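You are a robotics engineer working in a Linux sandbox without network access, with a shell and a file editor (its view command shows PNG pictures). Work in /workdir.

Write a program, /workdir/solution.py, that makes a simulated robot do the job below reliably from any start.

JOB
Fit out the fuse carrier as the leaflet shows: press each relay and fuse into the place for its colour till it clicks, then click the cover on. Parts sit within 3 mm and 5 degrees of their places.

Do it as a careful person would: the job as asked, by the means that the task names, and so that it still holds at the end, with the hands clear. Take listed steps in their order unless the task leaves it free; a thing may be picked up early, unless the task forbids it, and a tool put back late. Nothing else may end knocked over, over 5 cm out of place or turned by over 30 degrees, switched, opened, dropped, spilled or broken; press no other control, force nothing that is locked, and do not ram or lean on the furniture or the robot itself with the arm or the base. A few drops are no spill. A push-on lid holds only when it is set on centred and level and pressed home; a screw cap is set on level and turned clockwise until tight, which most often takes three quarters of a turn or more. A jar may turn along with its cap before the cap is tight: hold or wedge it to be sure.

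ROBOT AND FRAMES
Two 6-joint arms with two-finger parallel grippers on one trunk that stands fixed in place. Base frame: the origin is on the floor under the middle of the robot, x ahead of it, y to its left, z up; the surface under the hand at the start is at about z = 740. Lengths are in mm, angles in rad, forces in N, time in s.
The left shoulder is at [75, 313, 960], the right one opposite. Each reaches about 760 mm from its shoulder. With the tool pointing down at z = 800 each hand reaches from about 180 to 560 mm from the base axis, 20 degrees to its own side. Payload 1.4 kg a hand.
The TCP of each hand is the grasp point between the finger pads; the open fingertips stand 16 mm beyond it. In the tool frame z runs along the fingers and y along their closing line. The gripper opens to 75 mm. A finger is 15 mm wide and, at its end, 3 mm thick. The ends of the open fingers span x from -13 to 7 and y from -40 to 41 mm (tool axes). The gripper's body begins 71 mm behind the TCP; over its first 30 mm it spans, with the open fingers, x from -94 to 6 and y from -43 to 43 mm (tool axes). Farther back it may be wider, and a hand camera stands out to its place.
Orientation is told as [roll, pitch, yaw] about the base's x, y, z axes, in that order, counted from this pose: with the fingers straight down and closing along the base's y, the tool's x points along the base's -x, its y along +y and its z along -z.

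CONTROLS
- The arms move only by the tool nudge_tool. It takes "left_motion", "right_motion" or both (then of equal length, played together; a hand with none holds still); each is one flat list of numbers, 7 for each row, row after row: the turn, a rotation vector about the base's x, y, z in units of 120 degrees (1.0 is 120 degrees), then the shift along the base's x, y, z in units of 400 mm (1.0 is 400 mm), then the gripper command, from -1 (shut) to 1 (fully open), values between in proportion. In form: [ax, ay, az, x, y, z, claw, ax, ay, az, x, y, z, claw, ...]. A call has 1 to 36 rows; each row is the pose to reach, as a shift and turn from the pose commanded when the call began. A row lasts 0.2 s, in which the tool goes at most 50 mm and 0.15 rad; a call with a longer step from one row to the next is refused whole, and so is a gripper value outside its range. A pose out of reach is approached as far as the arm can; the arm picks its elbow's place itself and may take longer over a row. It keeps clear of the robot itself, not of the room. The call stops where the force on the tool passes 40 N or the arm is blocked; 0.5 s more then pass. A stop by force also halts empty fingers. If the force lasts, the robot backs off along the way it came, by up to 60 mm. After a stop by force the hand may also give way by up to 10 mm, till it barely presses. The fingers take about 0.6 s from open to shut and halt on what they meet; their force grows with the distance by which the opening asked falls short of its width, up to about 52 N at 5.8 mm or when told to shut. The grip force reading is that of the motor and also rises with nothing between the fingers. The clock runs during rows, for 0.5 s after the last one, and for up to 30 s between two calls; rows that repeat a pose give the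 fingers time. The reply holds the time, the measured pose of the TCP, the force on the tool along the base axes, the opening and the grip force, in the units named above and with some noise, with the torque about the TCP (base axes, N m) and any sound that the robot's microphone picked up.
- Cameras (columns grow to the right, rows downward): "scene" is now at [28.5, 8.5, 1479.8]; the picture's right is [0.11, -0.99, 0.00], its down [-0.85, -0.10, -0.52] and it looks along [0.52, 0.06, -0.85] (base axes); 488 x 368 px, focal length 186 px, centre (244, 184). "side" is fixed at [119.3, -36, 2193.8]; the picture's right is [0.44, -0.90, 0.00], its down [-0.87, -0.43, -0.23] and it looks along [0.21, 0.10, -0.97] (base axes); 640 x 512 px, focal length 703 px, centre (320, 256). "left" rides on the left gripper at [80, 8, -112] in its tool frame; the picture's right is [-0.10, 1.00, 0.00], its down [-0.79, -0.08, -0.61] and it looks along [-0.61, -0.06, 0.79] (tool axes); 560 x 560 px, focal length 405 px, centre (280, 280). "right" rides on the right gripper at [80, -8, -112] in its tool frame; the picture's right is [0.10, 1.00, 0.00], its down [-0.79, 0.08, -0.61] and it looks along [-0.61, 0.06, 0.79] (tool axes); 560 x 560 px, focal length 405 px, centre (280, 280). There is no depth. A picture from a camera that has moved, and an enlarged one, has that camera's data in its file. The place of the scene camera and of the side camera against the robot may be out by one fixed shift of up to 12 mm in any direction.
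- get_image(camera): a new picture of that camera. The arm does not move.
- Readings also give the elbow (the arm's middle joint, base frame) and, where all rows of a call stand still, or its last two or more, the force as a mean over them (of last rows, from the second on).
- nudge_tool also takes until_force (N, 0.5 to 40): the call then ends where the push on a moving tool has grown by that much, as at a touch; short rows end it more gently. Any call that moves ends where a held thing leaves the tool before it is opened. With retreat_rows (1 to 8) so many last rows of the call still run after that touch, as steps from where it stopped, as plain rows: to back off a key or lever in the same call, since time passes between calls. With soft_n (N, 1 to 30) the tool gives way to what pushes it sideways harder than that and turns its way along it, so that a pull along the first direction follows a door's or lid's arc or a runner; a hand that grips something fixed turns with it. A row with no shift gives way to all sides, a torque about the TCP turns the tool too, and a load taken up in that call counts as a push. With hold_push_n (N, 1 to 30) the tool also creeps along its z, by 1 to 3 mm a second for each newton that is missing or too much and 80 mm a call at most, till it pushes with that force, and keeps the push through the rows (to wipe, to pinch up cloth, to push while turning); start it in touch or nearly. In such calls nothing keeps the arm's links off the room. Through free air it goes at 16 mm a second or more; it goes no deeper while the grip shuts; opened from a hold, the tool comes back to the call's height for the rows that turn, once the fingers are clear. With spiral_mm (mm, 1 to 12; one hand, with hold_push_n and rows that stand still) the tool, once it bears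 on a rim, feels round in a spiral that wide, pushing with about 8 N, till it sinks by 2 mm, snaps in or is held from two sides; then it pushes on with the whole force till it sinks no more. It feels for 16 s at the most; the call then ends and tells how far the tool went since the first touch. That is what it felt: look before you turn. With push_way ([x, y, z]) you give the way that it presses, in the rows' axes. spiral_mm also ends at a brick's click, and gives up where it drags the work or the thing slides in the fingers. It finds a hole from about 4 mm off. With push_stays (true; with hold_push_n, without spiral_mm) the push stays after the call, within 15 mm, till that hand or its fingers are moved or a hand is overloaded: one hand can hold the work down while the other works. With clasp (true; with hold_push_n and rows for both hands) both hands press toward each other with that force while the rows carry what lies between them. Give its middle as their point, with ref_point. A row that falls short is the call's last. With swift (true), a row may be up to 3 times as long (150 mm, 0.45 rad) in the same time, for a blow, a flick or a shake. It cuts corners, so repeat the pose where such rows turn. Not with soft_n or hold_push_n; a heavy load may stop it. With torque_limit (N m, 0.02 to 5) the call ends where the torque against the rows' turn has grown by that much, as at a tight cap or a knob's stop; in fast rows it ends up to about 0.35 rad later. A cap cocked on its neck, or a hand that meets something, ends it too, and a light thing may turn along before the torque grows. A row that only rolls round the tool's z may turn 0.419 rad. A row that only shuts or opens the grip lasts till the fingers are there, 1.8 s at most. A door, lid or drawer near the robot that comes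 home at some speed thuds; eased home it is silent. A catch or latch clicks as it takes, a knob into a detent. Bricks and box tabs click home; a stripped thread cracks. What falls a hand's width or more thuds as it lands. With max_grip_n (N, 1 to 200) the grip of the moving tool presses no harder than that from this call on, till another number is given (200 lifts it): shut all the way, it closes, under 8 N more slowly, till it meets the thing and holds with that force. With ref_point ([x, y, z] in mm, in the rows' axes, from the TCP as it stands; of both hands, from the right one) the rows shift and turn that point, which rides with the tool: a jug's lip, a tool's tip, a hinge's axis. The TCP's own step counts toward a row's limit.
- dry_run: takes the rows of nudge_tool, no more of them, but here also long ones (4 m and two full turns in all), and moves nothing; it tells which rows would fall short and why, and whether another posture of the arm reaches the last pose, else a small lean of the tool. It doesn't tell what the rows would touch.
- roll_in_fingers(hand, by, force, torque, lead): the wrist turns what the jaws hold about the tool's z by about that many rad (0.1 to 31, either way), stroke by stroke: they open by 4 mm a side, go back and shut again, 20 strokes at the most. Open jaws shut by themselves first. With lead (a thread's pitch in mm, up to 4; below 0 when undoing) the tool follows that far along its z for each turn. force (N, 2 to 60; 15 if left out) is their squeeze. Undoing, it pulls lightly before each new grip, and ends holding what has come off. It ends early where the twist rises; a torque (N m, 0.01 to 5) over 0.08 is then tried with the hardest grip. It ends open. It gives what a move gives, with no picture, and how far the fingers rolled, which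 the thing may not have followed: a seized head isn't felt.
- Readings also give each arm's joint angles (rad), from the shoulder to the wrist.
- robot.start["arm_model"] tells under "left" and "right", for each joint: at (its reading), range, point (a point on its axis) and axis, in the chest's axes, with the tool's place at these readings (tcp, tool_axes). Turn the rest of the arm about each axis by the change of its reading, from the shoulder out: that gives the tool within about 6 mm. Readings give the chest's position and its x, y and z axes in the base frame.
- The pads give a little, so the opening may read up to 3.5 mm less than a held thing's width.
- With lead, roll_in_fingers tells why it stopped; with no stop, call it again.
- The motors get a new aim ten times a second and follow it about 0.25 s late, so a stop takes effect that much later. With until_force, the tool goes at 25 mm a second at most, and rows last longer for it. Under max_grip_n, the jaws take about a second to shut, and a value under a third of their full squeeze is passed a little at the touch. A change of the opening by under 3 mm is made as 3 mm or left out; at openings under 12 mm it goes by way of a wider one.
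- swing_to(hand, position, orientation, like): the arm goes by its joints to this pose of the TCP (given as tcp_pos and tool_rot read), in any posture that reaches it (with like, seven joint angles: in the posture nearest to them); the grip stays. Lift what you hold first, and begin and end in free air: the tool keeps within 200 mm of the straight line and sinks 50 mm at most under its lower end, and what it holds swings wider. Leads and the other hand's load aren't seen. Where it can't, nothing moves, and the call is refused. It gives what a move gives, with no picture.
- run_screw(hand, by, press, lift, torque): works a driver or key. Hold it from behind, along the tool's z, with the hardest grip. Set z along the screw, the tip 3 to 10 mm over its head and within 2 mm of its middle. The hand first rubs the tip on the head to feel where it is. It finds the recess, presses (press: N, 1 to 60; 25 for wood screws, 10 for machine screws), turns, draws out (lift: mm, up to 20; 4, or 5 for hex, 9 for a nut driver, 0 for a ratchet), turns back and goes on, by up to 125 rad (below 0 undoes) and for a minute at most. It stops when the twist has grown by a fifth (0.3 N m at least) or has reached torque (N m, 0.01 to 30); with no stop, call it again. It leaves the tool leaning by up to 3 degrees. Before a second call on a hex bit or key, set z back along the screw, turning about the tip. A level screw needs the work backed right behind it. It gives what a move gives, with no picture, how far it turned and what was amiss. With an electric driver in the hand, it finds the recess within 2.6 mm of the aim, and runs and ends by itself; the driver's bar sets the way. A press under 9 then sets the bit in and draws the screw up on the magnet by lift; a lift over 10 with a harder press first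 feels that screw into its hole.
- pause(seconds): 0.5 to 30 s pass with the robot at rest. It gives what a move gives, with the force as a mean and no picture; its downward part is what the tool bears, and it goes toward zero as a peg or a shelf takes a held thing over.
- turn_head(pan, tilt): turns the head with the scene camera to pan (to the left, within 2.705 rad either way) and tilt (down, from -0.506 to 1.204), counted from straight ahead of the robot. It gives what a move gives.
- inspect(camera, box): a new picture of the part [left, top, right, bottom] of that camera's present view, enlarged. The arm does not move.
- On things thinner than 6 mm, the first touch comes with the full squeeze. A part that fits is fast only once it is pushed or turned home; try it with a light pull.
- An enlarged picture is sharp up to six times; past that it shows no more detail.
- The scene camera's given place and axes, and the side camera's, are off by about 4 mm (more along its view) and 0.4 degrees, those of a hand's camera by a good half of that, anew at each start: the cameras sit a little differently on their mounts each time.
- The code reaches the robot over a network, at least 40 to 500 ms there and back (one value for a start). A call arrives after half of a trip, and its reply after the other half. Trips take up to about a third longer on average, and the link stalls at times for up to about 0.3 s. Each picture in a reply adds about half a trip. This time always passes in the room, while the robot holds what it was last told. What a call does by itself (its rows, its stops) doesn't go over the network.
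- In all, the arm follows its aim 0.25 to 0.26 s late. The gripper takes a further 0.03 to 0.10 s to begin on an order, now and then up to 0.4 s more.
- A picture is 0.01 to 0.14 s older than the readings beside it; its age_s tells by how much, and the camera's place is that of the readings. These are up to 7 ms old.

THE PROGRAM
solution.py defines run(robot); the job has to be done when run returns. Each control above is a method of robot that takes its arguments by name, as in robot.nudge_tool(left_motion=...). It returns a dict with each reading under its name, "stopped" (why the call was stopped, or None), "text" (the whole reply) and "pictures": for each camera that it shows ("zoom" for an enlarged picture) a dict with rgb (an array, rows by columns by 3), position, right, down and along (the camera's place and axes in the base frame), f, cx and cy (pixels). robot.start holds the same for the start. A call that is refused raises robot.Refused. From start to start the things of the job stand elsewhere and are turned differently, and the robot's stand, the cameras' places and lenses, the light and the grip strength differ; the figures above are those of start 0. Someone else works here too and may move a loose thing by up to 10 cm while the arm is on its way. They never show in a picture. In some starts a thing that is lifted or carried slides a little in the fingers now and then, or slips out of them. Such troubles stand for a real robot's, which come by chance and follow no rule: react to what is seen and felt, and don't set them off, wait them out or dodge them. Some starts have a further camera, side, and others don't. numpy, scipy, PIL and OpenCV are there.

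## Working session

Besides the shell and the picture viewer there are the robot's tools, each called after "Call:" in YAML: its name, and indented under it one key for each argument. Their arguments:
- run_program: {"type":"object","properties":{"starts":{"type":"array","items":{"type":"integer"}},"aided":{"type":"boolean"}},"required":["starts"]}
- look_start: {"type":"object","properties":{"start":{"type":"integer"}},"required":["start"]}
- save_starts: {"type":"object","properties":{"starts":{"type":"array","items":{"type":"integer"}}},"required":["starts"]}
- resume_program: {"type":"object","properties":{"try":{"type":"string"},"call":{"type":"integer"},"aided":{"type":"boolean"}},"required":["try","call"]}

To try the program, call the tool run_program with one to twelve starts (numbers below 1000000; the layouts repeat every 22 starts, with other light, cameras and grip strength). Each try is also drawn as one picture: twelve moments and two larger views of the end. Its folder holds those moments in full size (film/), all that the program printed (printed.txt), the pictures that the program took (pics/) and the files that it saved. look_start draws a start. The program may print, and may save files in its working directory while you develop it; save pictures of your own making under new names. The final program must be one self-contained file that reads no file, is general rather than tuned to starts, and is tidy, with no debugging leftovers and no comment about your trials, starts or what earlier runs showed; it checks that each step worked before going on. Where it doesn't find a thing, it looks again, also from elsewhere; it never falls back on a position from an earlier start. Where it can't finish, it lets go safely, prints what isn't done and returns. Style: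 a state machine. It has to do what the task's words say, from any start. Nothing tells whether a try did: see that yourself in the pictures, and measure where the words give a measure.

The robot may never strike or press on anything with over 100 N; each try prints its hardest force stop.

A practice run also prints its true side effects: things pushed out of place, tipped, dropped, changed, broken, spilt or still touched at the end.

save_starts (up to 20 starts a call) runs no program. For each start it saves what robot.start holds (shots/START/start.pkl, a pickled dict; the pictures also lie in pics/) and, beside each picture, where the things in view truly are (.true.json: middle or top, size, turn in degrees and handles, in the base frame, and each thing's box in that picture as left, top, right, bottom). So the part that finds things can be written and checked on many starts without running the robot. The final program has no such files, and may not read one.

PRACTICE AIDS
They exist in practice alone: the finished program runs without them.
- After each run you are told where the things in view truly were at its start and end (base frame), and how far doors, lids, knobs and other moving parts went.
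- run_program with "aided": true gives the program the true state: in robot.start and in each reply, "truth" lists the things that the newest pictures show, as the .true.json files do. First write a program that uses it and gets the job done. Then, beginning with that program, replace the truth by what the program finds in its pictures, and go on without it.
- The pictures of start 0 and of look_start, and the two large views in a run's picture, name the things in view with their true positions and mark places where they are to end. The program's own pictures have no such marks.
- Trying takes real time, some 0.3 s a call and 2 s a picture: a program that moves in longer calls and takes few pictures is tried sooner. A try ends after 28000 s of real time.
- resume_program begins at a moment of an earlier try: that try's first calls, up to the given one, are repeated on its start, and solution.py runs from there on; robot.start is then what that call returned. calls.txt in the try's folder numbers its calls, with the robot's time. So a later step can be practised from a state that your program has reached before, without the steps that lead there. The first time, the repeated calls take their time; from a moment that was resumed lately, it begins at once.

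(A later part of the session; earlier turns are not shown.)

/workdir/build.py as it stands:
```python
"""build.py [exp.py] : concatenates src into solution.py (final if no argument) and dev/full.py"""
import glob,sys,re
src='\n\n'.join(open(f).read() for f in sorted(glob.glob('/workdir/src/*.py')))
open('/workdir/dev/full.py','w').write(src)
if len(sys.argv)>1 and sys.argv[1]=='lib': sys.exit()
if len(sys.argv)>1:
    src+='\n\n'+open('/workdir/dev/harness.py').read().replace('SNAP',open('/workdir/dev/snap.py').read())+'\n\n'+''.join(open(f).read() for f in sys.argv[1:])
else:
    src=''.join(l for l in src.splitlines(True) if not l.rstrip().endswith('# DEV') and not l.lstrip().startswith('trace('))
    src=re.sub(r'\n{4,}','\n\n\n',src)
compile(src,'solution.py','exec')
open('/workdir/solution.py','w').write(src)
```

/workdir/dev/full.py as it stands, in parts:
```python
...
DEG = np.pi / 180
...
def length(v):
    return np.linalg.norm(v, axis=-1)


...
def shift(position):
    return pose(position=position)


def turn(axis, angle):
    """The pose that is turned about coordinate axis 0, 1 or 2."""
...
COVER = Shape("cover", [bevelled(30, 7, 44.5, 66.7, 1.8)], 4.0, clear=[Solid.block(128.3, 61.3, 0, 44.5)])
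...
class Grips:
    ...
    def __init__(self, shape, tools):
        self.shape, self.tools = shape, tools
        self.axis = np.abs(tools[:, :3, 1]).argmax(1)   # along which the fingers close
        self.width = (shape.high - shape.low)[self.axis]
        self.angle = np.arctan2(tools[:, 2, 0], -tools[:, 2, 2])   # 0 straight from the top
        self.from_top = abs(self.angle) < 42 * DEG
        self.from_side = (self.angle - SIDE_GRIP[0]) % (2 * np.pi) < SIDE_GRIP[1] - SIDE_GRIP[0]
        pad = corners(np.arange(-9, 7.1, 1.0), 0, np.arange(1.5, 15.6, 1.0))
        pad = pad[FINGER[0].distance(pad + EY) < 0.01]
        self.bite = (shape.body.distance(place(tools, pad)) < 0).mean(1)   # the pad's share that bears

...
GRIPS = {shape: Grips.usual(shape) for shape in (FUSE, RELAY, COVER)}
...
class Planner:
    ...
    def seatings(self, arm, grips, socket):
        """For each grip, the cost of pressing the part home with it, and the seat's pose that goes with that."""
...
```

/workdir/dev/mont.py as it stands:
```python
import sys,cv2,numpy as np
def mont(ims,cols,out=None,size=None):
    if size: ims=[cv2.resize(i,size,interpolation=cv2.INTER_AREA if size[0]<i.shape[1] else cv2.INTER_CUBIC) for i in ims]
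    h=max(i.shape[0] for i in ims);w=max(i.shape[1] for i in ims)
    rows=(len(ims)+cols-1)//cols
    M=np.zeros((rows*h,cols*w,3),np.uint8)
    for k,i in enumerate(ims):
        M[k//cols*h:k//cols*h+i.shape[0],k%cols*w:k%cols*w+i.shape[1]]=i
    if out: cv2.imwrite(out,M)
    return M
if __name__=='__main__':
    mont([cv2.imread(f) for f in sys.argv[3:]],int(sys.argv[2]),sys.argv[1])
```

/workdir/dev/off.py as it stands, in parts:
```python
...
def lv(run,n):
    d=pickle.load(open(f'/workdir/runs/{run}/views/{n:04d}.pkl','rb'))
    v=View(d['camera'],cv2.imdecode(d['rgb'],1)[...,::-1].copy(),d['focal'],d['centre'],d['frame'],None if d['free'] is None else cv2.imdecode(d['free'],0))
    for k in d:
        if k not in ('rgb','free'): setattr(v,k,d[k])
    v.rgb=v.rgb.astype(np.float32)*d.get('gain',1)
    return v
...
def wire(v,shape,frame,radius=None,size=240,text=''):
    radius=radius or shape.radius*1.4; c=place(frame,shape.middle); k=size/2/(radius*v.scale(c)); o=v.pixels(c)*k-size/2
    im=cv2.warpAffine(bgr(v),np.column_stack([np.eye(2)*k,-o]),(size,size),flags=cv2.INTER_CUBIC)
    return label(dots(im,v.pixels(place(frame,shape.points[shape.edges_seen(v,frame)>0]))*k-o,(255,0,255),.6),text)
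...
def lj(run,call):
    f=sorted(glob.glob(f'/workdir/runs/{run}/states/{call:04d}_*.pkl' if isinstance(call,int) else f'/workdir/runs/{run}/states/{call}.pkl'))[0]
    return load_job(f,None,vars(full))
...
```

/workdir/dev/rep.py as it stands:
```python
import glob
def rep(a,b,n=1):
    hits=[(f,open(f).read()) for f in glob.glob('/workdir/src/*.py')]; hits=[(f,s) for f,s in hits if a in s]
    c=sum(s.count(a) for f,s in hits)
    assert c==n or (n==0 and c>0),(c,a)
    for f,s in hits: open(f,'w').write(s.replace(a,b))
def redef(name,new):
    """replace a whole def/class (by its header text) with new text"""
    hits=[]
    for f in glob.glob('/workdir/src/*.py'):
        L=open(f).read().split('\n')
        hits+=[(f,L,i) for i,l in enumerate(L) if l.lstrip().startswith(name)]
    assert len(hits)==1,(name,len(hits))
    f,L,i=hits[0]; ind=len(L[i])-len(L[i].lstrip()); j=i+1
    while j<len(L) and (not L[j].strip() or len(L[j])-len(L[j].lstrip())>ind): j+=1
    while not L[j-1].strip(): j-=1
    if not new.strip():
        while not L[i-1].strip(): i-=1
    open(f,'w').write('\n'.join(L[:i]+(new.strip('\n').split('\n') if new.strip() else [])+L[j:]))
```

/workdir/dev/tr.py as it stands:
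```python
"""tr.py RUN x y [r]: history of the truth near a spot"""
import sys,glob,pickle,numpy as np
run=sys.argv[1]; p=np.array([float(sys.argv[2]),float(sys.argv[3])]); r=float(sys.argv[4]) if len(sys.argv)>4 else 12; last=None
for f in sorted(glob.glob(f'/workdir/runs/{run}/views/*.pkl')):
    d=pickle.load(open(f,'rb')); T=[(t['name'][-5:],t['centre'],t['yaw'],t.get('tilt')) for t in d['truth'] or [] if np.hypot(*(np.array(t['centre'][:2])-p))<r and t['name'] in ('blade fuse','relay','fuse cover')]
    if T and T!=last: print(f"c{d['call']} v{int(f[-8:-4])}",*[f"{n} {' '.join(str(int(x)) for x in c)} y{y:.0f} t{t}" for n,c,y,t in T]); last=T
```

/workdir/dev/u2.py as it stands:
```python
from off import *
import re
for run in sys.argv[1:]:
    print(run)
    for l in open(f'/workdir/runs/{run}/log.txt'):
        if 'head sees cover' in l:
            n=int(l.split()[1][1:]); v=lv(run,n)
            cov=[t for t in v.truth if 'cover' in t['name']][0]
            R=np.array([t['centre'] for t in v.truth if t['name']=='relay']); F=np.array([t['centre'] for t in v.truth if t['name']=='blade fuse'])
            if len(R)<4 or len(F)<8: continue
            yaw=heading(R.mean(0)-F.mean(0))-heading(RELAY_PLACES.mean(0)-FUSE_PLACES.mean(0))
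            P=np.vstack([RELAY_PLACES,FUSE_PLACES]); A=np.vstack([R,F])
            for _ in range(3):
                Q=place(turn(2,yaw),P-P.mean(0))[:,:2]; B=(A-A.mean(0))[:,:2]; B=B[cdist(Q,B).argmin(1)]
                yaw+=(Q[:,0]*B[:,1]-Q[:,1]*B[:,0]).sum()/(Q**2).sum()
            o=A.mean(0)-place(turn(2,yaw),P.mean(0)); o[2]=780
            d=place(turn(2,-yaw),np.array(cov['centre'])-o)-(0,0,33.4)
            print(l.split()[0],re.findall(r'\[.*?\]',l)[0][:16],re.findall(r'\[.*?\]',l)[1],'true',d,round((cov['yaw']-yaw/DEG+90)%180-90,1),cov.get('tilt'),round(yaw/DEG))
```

Call:
run_program:
  starts: [4,7,8,11,12,13]
  aided: true

```text
start 4: the program ran to its end; ended at 1469 s after 990 calls; force stops 0; side effects: none; picture: runs/028_start4/film.png
truly, at the start (base frame, mm): blade fuse middle [599.0, 259.0, 744.0], turned 83.0 degrees; blade fuse middle [324.0, 180.0, 744.0], turned 88.0 degrees; blade fuse middle [582.0, 92.0, 744.0], turned -162.0 degrees; blade fuse middle [366.0, 127.0, 744.0], turned -102.0 degrees; blade fuse middle [344.0, 22.0, 744.0], turned -103.0 degrees; blade fuse middle [611.0, 5.0, 744.0], turned -68.0 degrees; blade fuse middle [383.0, 207.0, 744.0], turned 105.0 degrees; blade fuse middle [442.0, 180.0, 749.0], turned 92.0 degrees; relay middle [393.0, -70.0, 752.0], turned 9.0 degrees; relay middle [382.0, -284.0, 752.0], turned -143.0 degrees; relay middle [322.0, -408.0, 752.0], turned -95.0 degrees; relay middle [256.0, -164.0, 752.0], turned 16.0 degrees; fuse cover middle [634.0, -397.0, 773.0], turned -115.0 degrees; fuse rack middle [460.0, 287.0, 750.0], turned -88.0 degrees; relay rack middle [445.0, -284.0, 750.0], turned -88.0 degrees
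truly, at the end (base frame, mm): blade fuse middle [465.0, 115.0, 785.0], turned -88.0 degrees; blade fuse middle [466.0, 87.0, 785.0], turned 92.0 degrees; blade fuse middle [467.0, 59.0, 785.0], turned -88.0 degrees; blade fuse middle [468.0, 31.0, 785.0], turned 92.0 degrees; blade fuse middle [469.0, 3.0, 785.0], turned -88.0 degrees; blade fuse middle [470.0, -25.0, 785.0], turned -88.0 degrees; blade fuse middle [471.0, -53.0, 785.0], turned 92.0 degrees; blade fuse middle [472.0, -81.0, 785.0], turned 92.0 degrees; relay middle [522.0, -9.0, 789.0], turned -88.0 degrees; relay middle [520.0, 47.0, 789.0], turned 92.0 degrees; relay middle [518.0, 103.0, 789.0], turned 92.0 degrees; relay middle [524.0, -65.0, 789.0], turned -87.0 degrees; fuse cover middle [494.0, 18.0, 806.0], turned -88.0 degrees; relay rack middle [445.0, -284.0, 750.0], turned -88.0 degrees
Done: all relays and fuses and the cover are home.

start 7: the program ran to its end; ended at 1539 s after 1038 calls; force stops 0; side effects: none; picture: runs/028_start7/film.png
truly, at the start (base frame, mm): blade fuse middle [452.0, 407.0, 744.0], turned -173.0 degrees; blade fuse middle [677.0, -6.0, 744.0], turned 114.0 degrees; blade fuse middle [337.0, -24.0, 744.0], turned -176.0 degrees; blade fuse middle [505.0, 281.0, 744.0], turned -60.0 degrees; blade fuse middle [574.0, 191.0, 744.0], turned 88.0 degrees; blade fuse middle [306.0, 152.0, 744.0], turned 144.0 degrees; blade fuse middle [290.0, 276.0, 744.0], turned -164.0 degrees; blade fuse middle [584.0, 254.0, 744.0], turned 17.0 degrees; relay middle [393.0, -22.0, 752.0], turned 21.0 degrees; relay middle [393.0, -204.0, 752.0], turned -106.0 degrees; relay middle [644.0, -182.0, 752.0], turned 31.0 degrees; relay middle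 [393.0, 95.0, 752.0], turned 101.0 degrees; fuse cover middle [744.0, -341.0, 773.0], turned -53.0 degrees; fuse rack middle [441.0, 238.0, 750.0], turned -75.0 degrees; relay rack middle [546.0, -309.0, 750.0], turned -75.0 degrees
truly, at the end (base frame, mm): blade fuse middle [514.0, -51.0, 785.0], turned 105.0 degrees; blade fuse middle [528.0, -105.0, 785.0], turned 105.0 degrees; blade fuse middle [492.0, 30.0, 785.0], turned -75.0 degrees; blade fuse middle [499.0, 3.0, 785.0], turned 105.0 degrees; blade fuse middle [506.0, -24.0, 785.0], turned 105.0 degrees; blade fuse middle [478.0, 84.0, 785.0], turned 105.0 degrees; blade fuse middle [520.0, -78.0, 785.0], turned 105.0 degrees; blade fuse middle [485.0, 57.0, 785.0], turned -75.0 degrees; relay middle [533.0, 84.0, 789.0], turned -75.0 degrees; relay middle [547.0, 30.0, 789.0], turned 105.0 degrees; relay middle [561.0, -24.0, 789.0], turned 105.0 degrees; relay middle [575.0, -78.0, 789.0], turned 104.0 degrees; fuse cover middle [528.0, -4.0, 806.0], turned -75.0 degrees
Done: all relays and fuses and the cover are home.

start 8: the program ran to its end; ended at 1104 s after 802 calls; force stops 0; side effects: none; picture: runs/028_start8/film.png
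truly, at the start (base frame, mm): blade fuse middle [540.0, 125.0, 744.0], turned 178.0 degrees; blade fuse middle [706.0, 217.0, 744.0], turned -25.0 degrees; blade fuse middle [700.0, 147.0, 744.0], turned -33.0 degrees; blade fuse middle [425.0, 263.0, 744.0], turned 113.0 degrees; blade fuse middle [389.0, -24.0, 744.0], turned -162.0 degrees; blade fuse middle [523.0, 377.0, 744.0], turned 121.0 degrees; blade fuse middle [638.0, -15.0, 747.0], turned -8.0 degrees; blade fuse middle [432.0, 53.0, 744.0], turned -114.0 degrees; relay middle [401.0, -171.0, 752.0], turned -160.0 degrees; relay middle [360.0, -422.0, 752.0], turned -127.0 degrees; relay middle [480.0, -212.0, 755.0], turned -135.0 degrees; relay middle [529.0, -498.0, 752.0], turned 177.0 degrees; fuse cover middle [649.0, -355.0, 773.0], turned -7.0 degrees; relay rack middle [442.0, -337.0, 750.0], turned -98.0 degrees; fuse rack middle [559.0, 222.0, 750.0], turned -98.0 degrees
truly, at the end (base frame, mm): blade fuse middle [540.0, 125.0, 744.0], turned 178.0 degrees; blade fuse middle [706.0, 217.0, 744.0], turned -25.0 degrees; blade fuse middle [700.0, 147.0, 744.0], turned -33.0 degrees; blade fuse middle [425.0, 263.0, 744.0], turned 113.0 degrees; blade fuse middle [389.0, -24.0, 744.0], turned -162.0 degrees; blade fuse middle [523.0, 377.0, 744.0], turned 121.0 degrees; blade fuse middle [638.0, -15.0, 747.0], turned -8.0 degrees; blade fuse middle [432.0, 53.0, 744.0], turned -114.0 degrees; relay middle [584.0, 30.0, 789.0], turned -98.0 degrees; relay middle [335.0, -25.0, 755.0], turned 71.0 degrees; relay middle [480.0, -212.0, 755.0], turned -135.0 degrees; relay middle [529.0, -498.0, 752.0], turned 177.0 degrees; fuse cover middle [649.0, -355.0, 773.0], turned -7.0 degrees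; relay rack middle [442.0, -337.0, 750.0], turned -98.0 degrees
Not done: K2, K3, K4, F1, F2, F3, F4, F5, F6, F7, F8, cover

start 11: the program ran to its end; ended at 1849 s after 1199 calls; force stops 0; side effects: none; picture: runs/028_start11/film.png
truly, at the start (base frame, mm): blade fuse middle [264.0, 271.0, 744.0], turned 112.0 degrees; blade fuse middle [337.0, 360.0, 744.0], turned 62.0 degrees; blade fuse middle [342.0, 292.0, 744.0], turned -23.0 degrees; blade fuse middle [509.0, 437.0, 744.0], turned -144.0 degrees; blade fuse middle [586.0, 164.0, 744.0], turned 148.0 degrees; blade fuse middle [342.0, 161.0, 744.0], turned -143.0 degrees; blade fuse middle [590.0, 103.0, 744.0], turned -40.0 degrees; blade fuse middle [627.0, 31.0, 744.0], turned 110.0 degrees; relay middle [407.0, -281.0, 752.0], turned -173.0 degrees; relay middle [336.0, -164.0, 752.0], turned -101.0 degrees; relay middle [501.0, -160.0, 754.0], turned -11.0 degrees; relay middle [576.0, -152.0, 755.0], turned 72.0 degrees; fuse cover middle [697.0, -327.0, 773.0], turned 47.0 degrees; fuse rack middle [456.0, 278.0, 750.0], turned -84.0 degrees; relay rack middle [484.0, -293.0, 750.0], turned -84.0 degrees
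truly, at the end (base frame, mm): blade fuse middle [489.0, -33.0, 785.0], turned 96.0 degrees; blade fuse middle [477.0, 79.0, 785.0], turned 96.0 degrees; blade fuse middle [480.0, 51.0, 785.0], turned 96.0 degrees; blade fuse middle [483.0, 23.0, 785.0], turned 96.0 degrees; blade fuse middle [486.0, -5.0, 785.0], turned -84.0 degrees; blade fuse middle [474.0, 107.0, 785.0], turned 96.0 degrees; blade fuse middle [492.0, -60.0, 785.0], turned 96.0 degrees; blade fuse middle [496.0, -88.0, 785.0], turned 96.0 degrees; relay middle [528.0, 99.0, 789.0], turned 96.0 degrees; relay middle [534.0, 43.0, 789.0], turned 97.0 degrees; relay middle [540.0, -13.0, 789.0], turned 96.0 degrees; relay middle [547.0, -69.0, 789.0], turned 96.0 degrees; fuse cover middle [510.0, 12.0, 806.0], turned -84.0 degrees
Done: all relays and fuses and the cover are home.

start 12: the program ran to its end; ended at 1543 s after 1072 calls; force stops 0; side effects: none; picture: runs/028_start12/film.png
truly, at the start (base frame, mm): blade fuse middle [345.0, 168.0, 744.0], turned 1.0 degrees; blade fuse middle [327.0, 2.0, 744.0], turned 106.0 degrees; blade fuse middle [344.0, 88.0, 744.0], turned -56.0 degrees; blade fuse middle [389.0, -151.0, 744.0], turned 21.0 degrees; blade fuse middle [483.0, 339.0, 744.0], turned 36.0 degrees; blade fuse middle [582.0, 166.0, 744.0], turned -87.0 degrees; blade fuse middle [682.0, 315.0, 744.0], turned -73.0 degrees; blade fuse middle [396.0, 35.0, 744.0], turned -4.0 degrees; relay middle [549.0, -269.0, 752.0], turned 86.0 degrees; relay middle [441.0, -250.0, 756.0], turned -18.0 degrees; relay middle [607.0, -263.0, 752.0], turned -97.0 degrees; relay middle [507.0, -298.0, 752.0], turned 113.0 degrees; fuse cover middle [647.0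, -456.0, 773.0], turned 16.0 degrees; relay rack middle [413.0, -384.0, 750.0], turned -95.0 degrees; fuse rack middle [499.0, 181.0, 750.0], turned -95.0 degrees; leaflet middle [733.0, 7.0, 873.0], turned -88.0 degrees
truly, at the end (base frame, mm): blade fuse middle [483.0, 10.0, 785.0], turned 85.0 degrees; blade fuse middle [465.0, -186.0, 785.0], turned 85.0 degrees; blade fuse middle [478.0, -46.0, 785.0], turned 85.0 degrees; blade fuse middle [475.0, -74.0, 785.0], turned 85.0 degrees; blade fuse middle [473.0, -102.0, 785.0], turned 85.0 degrees; blade fuse middle [470.0, -130.0, 785.0], turned 85.0 degrees; blade fuse middle [467.0, -158.0, 785.0], turned 85.0 degrees; blade fuse middle [480.0, -18.0, 785.0], turned -95.0 degrees; relay middle [524.0, -120.0, 789.0], turned 84.0 degrees; relay middle [529.0, -65.0, 789.0], turned 85.0 degrees; relay middle [534.0, -9.0, 789.0], turned 84.0 degrees; relay middle [519.0, -176.0, 789.0], turned 84.0 degrees; fuse cover middle [500.0, -90.0, 806.0], turned 85.0 degrees; relay rack middle [413.0, -384.0, 750.0], turned -95.0 degrees
Done: all relays and fuses and the cover are home.

start 13: the program ran to its end; ended at 1602 s after 1066 calls; force stops 0; side effects: none; picture: runs/028_start13/film.png
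truly, at the start (base frame, mm): blade fuse middle [224.0, 414.0, 744.0], turned 117.0 degrees; blade fuse middle [588.0, 303.0, 744.0], turned -70.0 degrees; blade fuse middle [581.0, 246.0, 744.0], turned 21.0 degrees; blade fuse middle [291.0, 248.0, 744.0], turned -110.0 degrees; blade fuse middle [377.0, 521.0, 744.0], turned 79.0 degrees; blade fuse middle [505.0, 358.0, 744.0], turned -113.0 degrees; blade fuse middle [244.0, 190.0, 744.0], turned 75.0 degrees; blade fuse middle [328.0, 53.0, 744.0], turned -89.0 degrees; relay middle [563.0, -177.0, 752.0], turned -88.0 degrees; relay middle [595.0, -261.0, 752.0], turned 172.0 degrees; relay middle [379.0, -224.0, 752.0], turned -35.0 degrees; relay middle [589.0, 174.0, 752.0], turned -123.0 degrees; fuse cover middle [708.0, -108.0, 773.0], turned -68.0 degrees; fuse rack middle [390.0, 389.0, 750.0], turned -76.0 degrees; relay rack middle [493.0, -173.0, 750.0], turned -76.0 degrees; leaflet middle [740.0, 297.0, 873.0], turned -80.0 degrees
truly, at the end (base frame, mm): blade fuse middle [464.0, 86.0, 785.0], turned 104.0 degrees; blade fuse middle [478.0, 31.0, 785.0], turned 104.0 degrees; blade fuse middle [444.0, 167.0, 785.0], turned -76.0 degrees; blade fuse middle [451.0, 140.0, 785.0], turned 104.0 degrees; blade fuse middle [458.0, 113.0, 785.0], turned -76.0 degrees; blade fuse middle [431.0, 221.0, 785.0], turned -76.0 degrees; blade fuse middle [471.0, 58.0, 785.0], turned 104.0 degrees; blade fuse middle [437.0, 194.0, 785.0], turned -76.0 degrees; relay middle [512.0, 112.0, 789.0], turned 104.0 degrees; relay middle [499.0, 166.0, 789.0], turned 104.0 degrees; relay middle [485.0, 221.0, 789.0], turned 104.0 degrees; relay middle [526.0, 58.0, 789.0], turned 104.0 degrees; fuse cover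 middle [479.0, 133.0, 806.0], turned -76.0 degrees; fuse rack middle [390.0, 389.0, 750.0], turned -76.0 degrees
Done: all relays and fuses and the cover are home.
```

```bash
cd /workdir && dev/sm 028 | sed -E 's/ [A-Z][0-9]@[0-9]+:ag(Pag)?Hs\.pc//g' | cut -c1-900
```

```text
028_start11  K4@296:?[c376 no blue relay is to be seen]?agP<stopped in row>[c483 stopped in row 5 (right hand): the held thing left]agHs.pc F3@682:agHs..pc F5@812:aDagHs.pc F7@956:aDagHs.pcV F1@1113:R!!!cV cover@1154:agPags.pc$ 1365s
028_start12  K3@269:agPagHs..pc F6@737:aDaDaDagHs.pc F7@880:aDagH<the arm can't >s.pcV cover@1048:ags.pc$ 1152s
028_start13  F3@496:agHs..pc F6@685:ag<the arm can't >[c689 the arm can't go there]ag<the arm can't >[c710 =]ag<the arm can't >[c731 =]aDagHs.pcV cover@951:agPags[c979 no clear path]s.p!!!cR!!!cR!!!cR!!!cags.pc$ 1192s
028_start4  K3@239:agH[c253 the taking hand doesn't make out the part]Hs.pc F1@361:aDagHs..pc F4@581:agHs.....pc F6@725:a[c728 the thing isn't where it was]aDagHs.pcV cover@959:ags.pc$ 1108s
028_start7  K3@230:aDagHs.pc K4@309:agPagHPags.pc F2@453:agHs....pc F5@671:agHs..pc F7@802:agPagHs....pc F8@889:aDagPagHs.pcV cover@998:agPags.pc$ 1179s
028_start8  K1@123:agHPags.pc K2@196:agHPagPagPagPagPagPagPagPagPagPagPagPagPagPagPagPagPagPagPagPagPagPagPagPagPagPagPagPagPagPagPagPagPagPagPagPagPagPagPagPag<stopped in row>[c794 stopped in row 7 (left hand): the held thing left ]$ 733s
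```

```bash
cd /workdir && dev/lg 028_start8 225 262 | grep -v -E "TEXT|settle|STATE" | cut -c1-150; cd dev; cat > u8.py <<'E'
from off import *
job=lj('028_start8','0196_APPROACH'); pl=job.planner; sc=job.scene; print(sc.carrier[:3,3])
for s in sc.sockets[:4]:
    g=GRIPS[s.shape]
    for arm in job.rig.arms:
        c,_=pl.seatings(arm,g,s); k=np.flatnonzero(np.isfinite(c))
        print(s.name,arm.name,length((sc.carrier@s.seat)[:2,3]-arm.base[:2]).round(),sorted({(int(g.axis[i]),float((g.angle[i]/DEG).round(1)),float(c[i].round(1))) for i in k}))
E
python u8.py | cut -c1-300
```

```text
c226 v53 260s   laid [ 1.2 -1.65 -0.95 -0.08 -0.1 0.08] [274. -10. 751.1]
c228 v53 261s   reach left yellow [274. -10. 766.3] 36.00 [-0.]
c231 v54 263s   seen 0.86 0.97 1.00 [ 1.29 -0.81 -1.48 -0.62 0.27 -0.03] -1.60
c233 v54 264s   at grasp [-1.19 0.3 -0.51 0.13 -0.01 0.05] [-0.9 0.3 0.5] -0.51
c236 v55 267s   hold left 23.00 0.89 0.94 0.81 [-0.24 -0. -0.59 -0.23 0.01 0.18]
c236 v55 267s   held [1] [0.12] [1.] [ 0.75 -0.05 13.11] inf
c236 v55 268s   put down 1.84 2.52 0.22
c240 v55 273s   laid [ 0.05 0.48 -1.81 -0.23 -0.21 -0.1 ] [296. 34. 751.1]
c242 v55 274s   reach left yellow [296. 34. 766.3] 36.00 [-0.]
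c245 v56 275s   seen 0.84 0.98 1.00 [-0.75 0.31 -1.7 -0.58 -0.12 -0.15] -1.81
c249 v56 278s   at grasp [ 0.82 -0.67 0.28 -0.08 -0.08 0.15] [ 1. -0.5 1. ] 0.28
c252 v57 280s   hold left 23.00 0.81 0.94 0.83 [-0.41 0.02 -2.05 -0.1 0. -0.12]
c252 v57 280s   held [1] [-0.11] [1.] [-0.68 -0. 12.42] inf
c252 v57 281s   put down 1.84 2.52 0.22
c256 v57 285s   laid [ 0.33 0.15 -0.58 0.04 -0.02 0.01] [296. 34. 751.1]
c258 v57 286s   reach left yellow [296. 34. 766.3] 36.00 [-0.]
c261 v58 288s   seen 0.85 0.97 1.00 [ 0.29 0.09 -1.59 -0.59 -0. 0.02] -1.70
[545.61 -46.81 780.  ]
K1 left 588.0 [(0, -37.5, 0.7), (0, -37.5, 0.9), (0, -30.0, 1.1), (0, -30.0, 1.3)]
K1 right 621.0 []
K2 left 609.0 []
K2 right 586.0 []
K3 left 633.0 []
K3 right 554.0 [(0, -37.5, 0.6), (0, -37.5, 0.9), (0, -30.0, 0.7), (0, -30.0, 0.9), (0, -22.5, 1.2), (0, -22.5, 1.4), (1, -37.5, 1.0), (1, -37.5, 1.2), (1, -30.0, 1.5), (1, -30.0, 1.7), (1, 15.0, 2.4), (1, 15.0, 2.6), (1, 22.5, 1.8), (1, 22.5, 2.0), (1, 30.0, 1.6), (1, 30.0, 1.8), (1, 37.5, 1.7), (1
K4 left 662.0 []
K4 right 527.0 [(0, -37.5, 0.6), (0, -37.5, 0.8), (0, -30.0, 0.5), (0, -30.0, 0.7), (0, -22.5, 0.5), (0, -22.5, 0.8), (0, -15.0, 1.2), (0, -15.0, 1.5), (1, -37.5, 0.8), (1, -37.5, 1.0), (1, -30.0, 0.8), (1, -30.0, 1.0), (1, -22.5, 1.1), (1, -22.5, 1.4), (1, -0.0, 2.8), (1, -0.0, 3.2), (1, 7.5, 1.5),
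```

```bash
cd /workdir && cp dev/full.py dev/full_028.py && cat > dev/e5.py <<'E'
from rep import *
rep("self.from_top = abs(self.angle) < 42 * DEG","self.from_top = (self.angle > -57 * DEG) & (self.angle < 42 * DEG)")
E
cd dev; python e5.py; cd ..; python build.py lib; cd dev; cat > u8.py <<'E'
from off import *
job=lj('028_start8','0196_APPROACH'); pl=job.planner; sc=job.scene; sc.things=[]
for car in [sc.carrier]+[shift((x,y,780))@turn(2,a*DEG) for x,y,a in ((580,0,-90),(580,0,-105),(580,30,-75),(600,0,-90))]:
  sc.carrier=car; out=[]
  for n,s in enumerate(sc.sockets):
    for i,t in enumerate(sc.sockets): t.filled=i<n
    g=GRIPS[s.shape]
    c=np.array([pl.seatings(arm,g,s)[0] for arm in job.rig.arms]); a,i=np.unravel_index(c.argmin(),c.shape)
    out.append(f'{s.name}:{"LR"[a]}{g.axis[i]},{g.angle[i]/DEG:.0f},{c.min():.1f}')
  print(car[:2,3],*out)
E
python u8.py | cut -c1-300
```

```text
[545.61 -46.81] K1:L0,-38,0.7 K2:R0,-45,0.9 K3:R0,-38,0.6 K4:R0,-30,0.5 F1:L0,-30,0.5 F2:L0,-30,0.5 F3:L0,-30,0.6 F4:R0,-30,0.6 F5:R0,-23,0.5 F6:R0,-23,0.4 F7:R0,-23,0.3 F8:R0,-15,0.3 cover:R1,-42,0.9
[580.   0.] K1:L0,-38,0.8 K2:L0,-45,0.9 K3:R0,-45,0.9 K4:R0,-38,0.7 F1:L0,-30,0.5 F2:L0,-30,0.6 F3:L0,-30,0.7 F4:L0,-38,0.7 F5:R0,-38,0.7 F6:R0,-30,0.6 F7:R0,-30,0.6 F8:R0,-30,0.5 cover:R0,-48,1.3
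[580.   0.] K1:L0,-45,0.9 K2:L0,-45,0.9 K3:L0,-45,1.1 K4:R0,-38,0.7 F1:L0,-30,0.6 F2:L0,-30,0.6 F3:L0,-30,0.6 F4:L0,-38,0.7 F5:L0,-38,0.7 F6:R0,-38,0.7 F7:R0,-30,0.6 F8:R0,-23,0.5 cover:R1,-54,1.2
[580.  30.] K1:L0,-38,0.7 K2:L0,-45,0.9 K3:R0,-45,1.0 K4:R0,-45,0.9 F1:L0,-23,0.4 F2:L0,-30,0.5 F3:L0,-30,0.6 F4:L0,-38,0.8 F5:R0,-38,0.8 F6:R0,-38,0.7 F7:R0,-38,0.7 F8:R0,-30,0.7 cover:L1,-48,1.1
[600.   0.] K1:L0,-45,0.9 K2:L0,-53,1.1 K3:R0,-53,1.1 K4:R0,-45,0.9 F1:L0,-30,0.6 F2:L0,-38,0.7 F3:L0,-38,0.7 F4:L0,-38,0.8 F5:R0,-38,0.8 F6:R0,-38,0.7 F7:R0,-38,0.7 F8:R0,-30,0.6 cover:R0,-48,1.4
```

```bash
cd /workdir && grep -E " (found|no|gone) (relay|fuse) blue" runs/028_start11/log.txt | cut -c1-100 | head -12; grep -E "sits" runs/028_start11/log.txt | tail -19 | cut -c1-100 | grep F1; dev/lg 028_start13 685 712 | cut -c1-250 | head -12; dev/lg 028_start13 975 1066 | grep -v -E "TEXT|settle" | cut -c1-140
```

```text
c27 v5 37s   found fuse blue [ 603.69 -155.92 744.5 ] 59.42 0.69 0.83 1.00
c27 v5 39s   found fuse blue [589.2 161.92 744.5 ] 64.25 0.79 0.90 0.86
c299 v70 355s   found fuse blue [583.52 165.92 744.29] 69.27 0.64 0.93 1.00
c299 v70 356s   no relay blue [ 587.05 -146.04 754.86] 82.91 0.62 0.96 0.61
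c299 v70 358s   no relay blue [ 587.22 -145.93 754.82] 82.24 0.64 0.96 0.60
c304 v71 367s   found fuse blue [583.59 164.78 744.29] 61.65 0.74 0.85 1.00
c304 v71 368s   no relay blue [ 587.46 -147.71 754.55] 87.52 0.77 0.97 0.38
c312 v73 379s   found fuse blue [582.97 165.73 744.29] 79.91 0.76 0.95 1.00
c317 v74 387s   no relay blue [ 587.17 -147.94 755.22] 93.72 0.86 0.97 0.55
c327 v76 400s   no relay blue [ 586.15 -148.91 754.81] 70.82 0.78 0.94 0.27
c357 v84 430s   found fuse blue [582.09 166.3 744.29] 54.07 0.80 0.94 0.44
c368 v87 443s   no relay blue [ 587.45 -148.87 755.3 ] 86.25 0.88 0.96 0.50
c1113 v235 1267s   sits F1 True 0.55 0.78 1.00 [ 0. -0.01 3.88 0.95 -0.04 -0.14]
c1124 v237 1285s   sits F1 True 0.77 0.82 1.00 [-0.37 -0.82 0.83 -2.02 -0.17 0.09]
c1131 v242 1289s   sits F1 True 0.60 0.81 1.00 [-0. 0.01 0.28 -0.13 -0.74 0.43]
c685 v153 774s STATE APPROACH F6 t=1040
c685 v153 774s   reach left green [218.28 409.06 745.37] 41.00 [120.]
c688 v154 776s   seen 0.71 0.93 1.00 [-1.27 2.85 -0.23 -0.28 -1.29 0.21] -0.44
c688 v154 776s STATE GRASP F6 t=1047
c689 v154 777s   TEXT left hand out of reach, approached as far as the arm can: row 2 (row 2: the arm would meet the robot's body; short by 4.0 mm and 0.0 rad)
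c689 v154 777s   stopped left the arm can't go there
c689 v154 777s SETBACK the arm can't go there
c689 v154 777s STATE RECOVER F6 t=1049
c691 v154 778s STATE CHOOSE F6 t=1052
c706 v156 785s STATE APPROACH F6 t=1055
c706 v156 785s   reach left green [217.34 411.87 745.37] 41.00 [120.]
c709 v157 788s   seen 0.89 0.97 1.00 [-0.83 1.43 0.6 -0.22 0.91 -0.2 ] 0.31
c976 v217 1059s   at grasp [ 0.57 -0.85 0.41 -0.14 0.06 -0.07] [-0.6 0.4 0. ] 0.39
c978 v217 1062s STATE DECIDE cover t=1410
c979 v218 1062s   hold left 13.50 0.69 0.97 0.43 [ 0.08 -1.02 0.05 0.57 -0.01 0.5 ]
c979 v218 1063s   held [1] [6.15] [0.86] [ 0.34 -0.43 54.07] 0.79
c979 v218 1063s STATE SET_IN cover t=1410
c979 v218 1063s SETBACK no clear path
c979 v218 1063s STATE RECOVER cover t=1410
c979 v218 1063s STATE DECIDE cover t=1410
c980 v219 1064s   hold left 13.50 0.70 0.97 0.43 [-0.01 -0.13 -0. 0.19 -0.01 0.11]
c980 v219 1064s   held [1] [6.16] [0.86] [ 0.34 -0.37 54.07] 0.77
c980 v219 1064s STATE SET_IN cover t=1410
c984 v220 1073s   hold left 13.50 0.70 0.98 0.43 [-0.67 -0.12 5.61 -0.16 -0.01 0.47]
c986 v222 1074s   head sees cover 0.64 0.54 [-1.23 -2.07 -0. 0. 0. 0.87] [ 2.04 -2.67 7.24 -0. -0. -3.14]
c990 v222 1079s   landed 2.74 [-1.45 0.74 5.26] [ 0.2 -0.8 -0.9]
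c991 v222 1081s   borne 4.69 [-1.95 3.79 3.31] [ 0.6 -0.6 -2.1]
c991 v222 1081s STATE PRESS cover t=1430
c992 v222 1086s   push 22.00 0 [-1.68 1.7 1.97 0.58 0.28 -0.14] [ 1.2 -1.9 2.1]
c993 v222 1090s   push 32.00 0 [-2.11 1.77 1.98 0.61 0.32 -0.06] [-0.2 0.1 1.6]
c994 v222 1094s   push 42.00 0 [-2.21 2.03 1.23 0.61 0.34 -0.08] [-2.3 0.9 0.6]
c995 v223 1095s   hold left 13.50 0.56 0.98 0.46 [-2.85 0.07 3.08 -0.34 -0.01 0.68]
c997 v225 1097s   head sees cover 0.57 0.56 [-3.9 2.25 0.02 0. 0. -0.22] [-3.55 -5.71 -9.5 0.01 -0. 3.12]
c999 v225 1099s STATE CHECK cover t=1450
c1002 v226 1102s   sits cover False 0.68 0.98 1.00 [-0.01 0. 3.08 -1.62 -1.58 0.07]
c1002 v226 1102s STATE PRESS_AGAIN cover t=1455
c1007 v226 1109s   push 22.00 0 [ 0.17 -0.36 1.66 0.01 0.12 -0.06] [-0.7 -0.3 -0.6]
c1008 v226 1112s   push 32.00 0 [-0.18 0.26 1.08 0.04 -0.34 0.06] [1.1 0.2 0.4]
c1009 v226 1115s   push 42.00 0 [-0.15 -0.58 1.02 -0.15 0.27 0.04] [-0.6 0.7 1.6]
c1011 v226 1117s STATE CHECK cover t=1483
c1014 v227 1119s   sits cover False 0.68 0.98 1.00 [-0. -0. 3. -1.62 -1.52 0.09]
c1014 v227 1119s STATE PRESS_AGAIN cover t=1488
c1019 v227 1127s   push 22.00 0 [ 0.28 0.06 1.07 -0.09 0.21 0.1 ] [-2.7 2. 1.1]
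c1020 v227 1130s   push 32.00 0 [-0.56 0.33 1.17 -0.12 -0.27 0.03] [-0.3 0.4 -0.1]
c1021 v227 1134s   push 42.00 0 [ 1.09 0.44 1.76 0.07 -0.12 0.04] [ 1.4 -0.4 0.6]
c1023 v227 1135s STATE CHECK cover t=1516
c1026 v228 1138s   sits cover False 0.69 0.98 1.00 [-0.01 0.01 3.05 -1.77 -1.6 -0.02]
c1026 v228 1138s STATE PRESS_AGAIN cover t=1522
c1033 v228 1146s   push 22.00 0 [-2.63 0.8 0.75 0.09 0.29 0.13] [-0.8 0.8 -0.1]
c1034 v228 1149s   push 32.00 0 [-2.16 0.2 1.29 0.07 0.61 -0.21] [-2.4 0.7 0.6]
c1035 v228 1151s   push 42.00 0 [-2.35 1.06 0.74 0.09 0.25 -0.04] [-0.4 0. 0.7]
c1037 v228 1153s STATE CHECK cover t=1552
c1040 v229 1156s   sits cover False 0.69 0.98 1.00 [-0.01 0.01 3.04 -1.74 -1.58 0.01]
c1040 v229 1156s STATE APPROACH cover t=1557
c1040 v229 1156s   reach left dark [473.25 137.92 831.46] 26.00 [-6.]
c1043 v230 1159s   seen 0.84 0.45 0.53 [-0.34 2.19 -0.11 0.15 0.31 0.01] 29.88
c1043 v230 1159s STATE GRASP cover t=1563
c1046 v230 1161s   at grasp [ 0.55 -0.06 0.45 -0.34 0. -0.02] [-0.3 1.1 0.4] 0.41
c1048 v230 1165s STATE DECIDE cover t=1572
c1049 v231 1165s   hold left 13.80 0.86 0.96 0.44 [-0.9 -0.61 -0.52 0.41 0.03 0.03]
c1049 v231 1165s   held [1] [-6.35] [1.] [ 0.07 0.27 49.46] 0.17
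c1049 v231 1165s STATE SET_IN cover t=1572
c1053 v232 1170s   hold left 13.80 0.87 0.97 0.44 [ 0.1 -0.08 0.06 0.14 0.04 -0.04]
c1055 v234 1172s   head sees cover 0.77 0.68 [-0.87 0.18 0. -0. -0. 0.14] [-0.91 -0.14 15.22 -0. -0. 0.01]
c1059 v234 1179s   landed 3.23 [-0.38 0.74 4.77] [ 0.2 0.9 -0.8]
c1060 v234 1182s   borne 6.40 [-1.18 2.15 1.6 ] [-1.3 -0.1 -2.7]
c1060 v234 1182s STATE PRESS cover t=1588
c1061 v234 1187s   push 22.00 1 [-0.86 0.73 -0.04 0.24 0.21 0.02] [-2.6 1.4 0.1]
c1063 v234 1189s STATE CHECK cover t=1596
c1066 v235 1192s   sits cover True 0.81 0.98 1.00 [-0.02 0. -1.2 0.23 -0.9 -0.1 ]
c1066 v235 1192s STATE CHOOSE cover t=1602
c1066 v235 1192s STATE FINISH cover t=1602
```

```bash
cd /workdir/dev && python u2.py 028_start13 028_start4 028_start7 028_start11 028_start12 026_start0 026_start1 | cut -c1-150; python tr.py 028_start13 470 133 30 | grep cover | tail -8 | sed -E 's/(fuse|relay) [-0-9 ]+y[-0-9]+ t[0-9]+//g' | cut -c1-100; python - <<'E'
from off import *
ims=[]
for n in (219,220,223):
    v=lv('028_start13',n); a=v.arms['left']; h=lv('028_start13',n+1).arms['left']['hold']
    ims.append(wire(v,COVER,a['tool']@h,70,330,n))
cv2.imwrite('/workdir/v/m1.png',np.hstack(ims))
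E
cd ..; for r in runs/026_start[01] runs/028_start*; do c=$(grep -m1 "STATE SET_IN cover" $r/log.txt | cut -d' ' -f1 | tr -d c); [ -n "$c" ] && dev/lg $(basename $r) $c | grep -E "landed|borne|push|sits" | head -4 | cut -d' ' -f4- | cut -c1-52 | tr '\n' '|'; echo; done
```

```text
028_start13
c986 [-1.23 -2.07 -0. [ 2.04 -2.67 7.24 -0. -0. -3.14] true [ 1.21 -2.26  8.6 ] -0.0 3 -76
c997 [-3.9 2.25 0.02  [-3.55 -5.71 -9.5 0.01 -0. 3.12] true [-4.37  0.16 -4.4 ] -0.0 2 -76
c1055 [-0.87 0.18 0. - [-0.91 -0.14 15.22 -0. -0. 0.01] true [-1.22  0.4  15.6 ] -0.0 0 -76
028_start4
c979 [-0.02 2.83 0.01 [-2.57 -1.24 12.25 -0.01 -0. -3.14] true [-2.08 -1.75 13.6 ] -0.1 1 -88
028_start7
c1027 [-4.24 -0.96 0.0 [ 0.63 -5.53 12.39 -0.01 0.01 3.14] true [ 1.31 -3.84 11.6 ] -0.7 2 -75
028_start11
c1188 [-0.21 -0.58 0.  [-5.97 -0.01 13.83 -0.01 0.06 0. ] true [-3.83  0.48 13.6 ] -0.3 3 -84
028_start12
c1063 [-0.24 0.9 0. 0. [ 1.09 -0.03 14.26 -0.01 0. 3.14] true [ 0.72 -0.15 14.6 ] 0.2 0 -95
026_start0
c1322 [-0.71 0.43 0. - [-0.81 -0.8 12.17 -0.01 -0.01 -3.14] true [-0.88 -0.18 12.6 ] -0.4 1 -76
026_start1
c979 [-0.71 1.7 0.02  [ 3.98 -1.19 14.28 -0.01 -0.01 -0. ] true [ 3.92 -0.67 14.6 ] -0.0 1 -86
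c984 v220     cover 478 131 822 y-76 t3
c995 v223     cover 479 137 809 y-76 t2
c1049 v231     cover 477 138 841 y-76 t2
c1053 v232     cover 480 134 829 y-76 t0
c1066 v235     cover 479 133 806 y-76 t0
  landed 3.24 [-0.82 0.27 4.76] [ 0.8 -0.2 -0.8]|  borne 7.22 [-0.68 0.68 0.78] [-0.9 -0.6 -1.6]|  push 22.00 1 [-0.36 0.01 -0.69 0.16 0.22 0.1 ] [-4|  sits cover True 0.81 0.98 1.00 [-0.02 -0. -1.37 0.|
  landed 3.03 [-0.26 -0.61 4.97] [-1.5 0.7 -1.3]|  borne 6.65 [-0.42 -0.65 1.35] [-1.5 -0.6 0.4]|  push 22.00 1 [-1.15 -0.06 0.13 -0.02 0.14 0.03] [ |  sits cover True 0.85 0.98 1.00 [-0.02 -0.04 -1.19 |
  landed 4.18 [-1.42 0.3 3.82] [ 0.3 -0.4 -1.2]|  borne 6.83 [-1.83 0.5 1.17] [-0.4 1.1 -2.3]|  push 22.00 1 [-1.24 0.06 -0.67 0.32 0.11 -0.3 ] [-|  sits cover True 0.83 0.98 1.00 [-0.01 -0.02 -0.8 0|
  landed 2.68 [-0.13 -0.42 5.32] [ 0.1 -0.1 -1.8]|  borne 6.39 [0.14 0.36 1.61] [-1.8 -0.5 2.6]|  push 22.00 1 [-0.7 0.37 0.25 0.04 0.02 0.24] [-2.2|  sits cover True 0.83 0.98 1.00 [-0.02 -0.03 -0.82 |
  landed 2.74 [-1.45 0.74 5.26] [ 0.2 -0.8 -0.9]|  borne 4.69 [-1.95 3.79 3.31] [ 0.6 -0.6 -2.1]|  push 22.00 0 [-1.68 1.7 1.97 0.58 0.28 -0.14] [ 1.|  push 32.00 0 [-2.11 1.77 1.98 0.61 0.32 -0.06] [-0|
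  landed 3.24 [-1.06 0.14 4.76] [ 0.9 -0.1 -1.5]|  borne 7.64 [-0.9 1.09 0.36] [-2.2 -1.8 -2.6]|  push 22.00 1 [ 0.43 0.45 -1.9 0.26 -0.3 -0.02] [-1|  sits cover True 0.81 0.98 1.00 [-0.01 -0.02 -0.91 |
  landed 3.48 [-1.66 -0.17 4.52] [-0.6 -0.1 -2.2]|  borne 3.54 [-2.77 -0.28 4.46] [-0.8 0.4 -2.1]|  push 22.00 1 [-3.71 0.8 0.69 -0.02 1.05 0.27] [ 3.|  sits cover True 0.85 0.97 1.00 [-0.03 -0.02 -1.24 |
```

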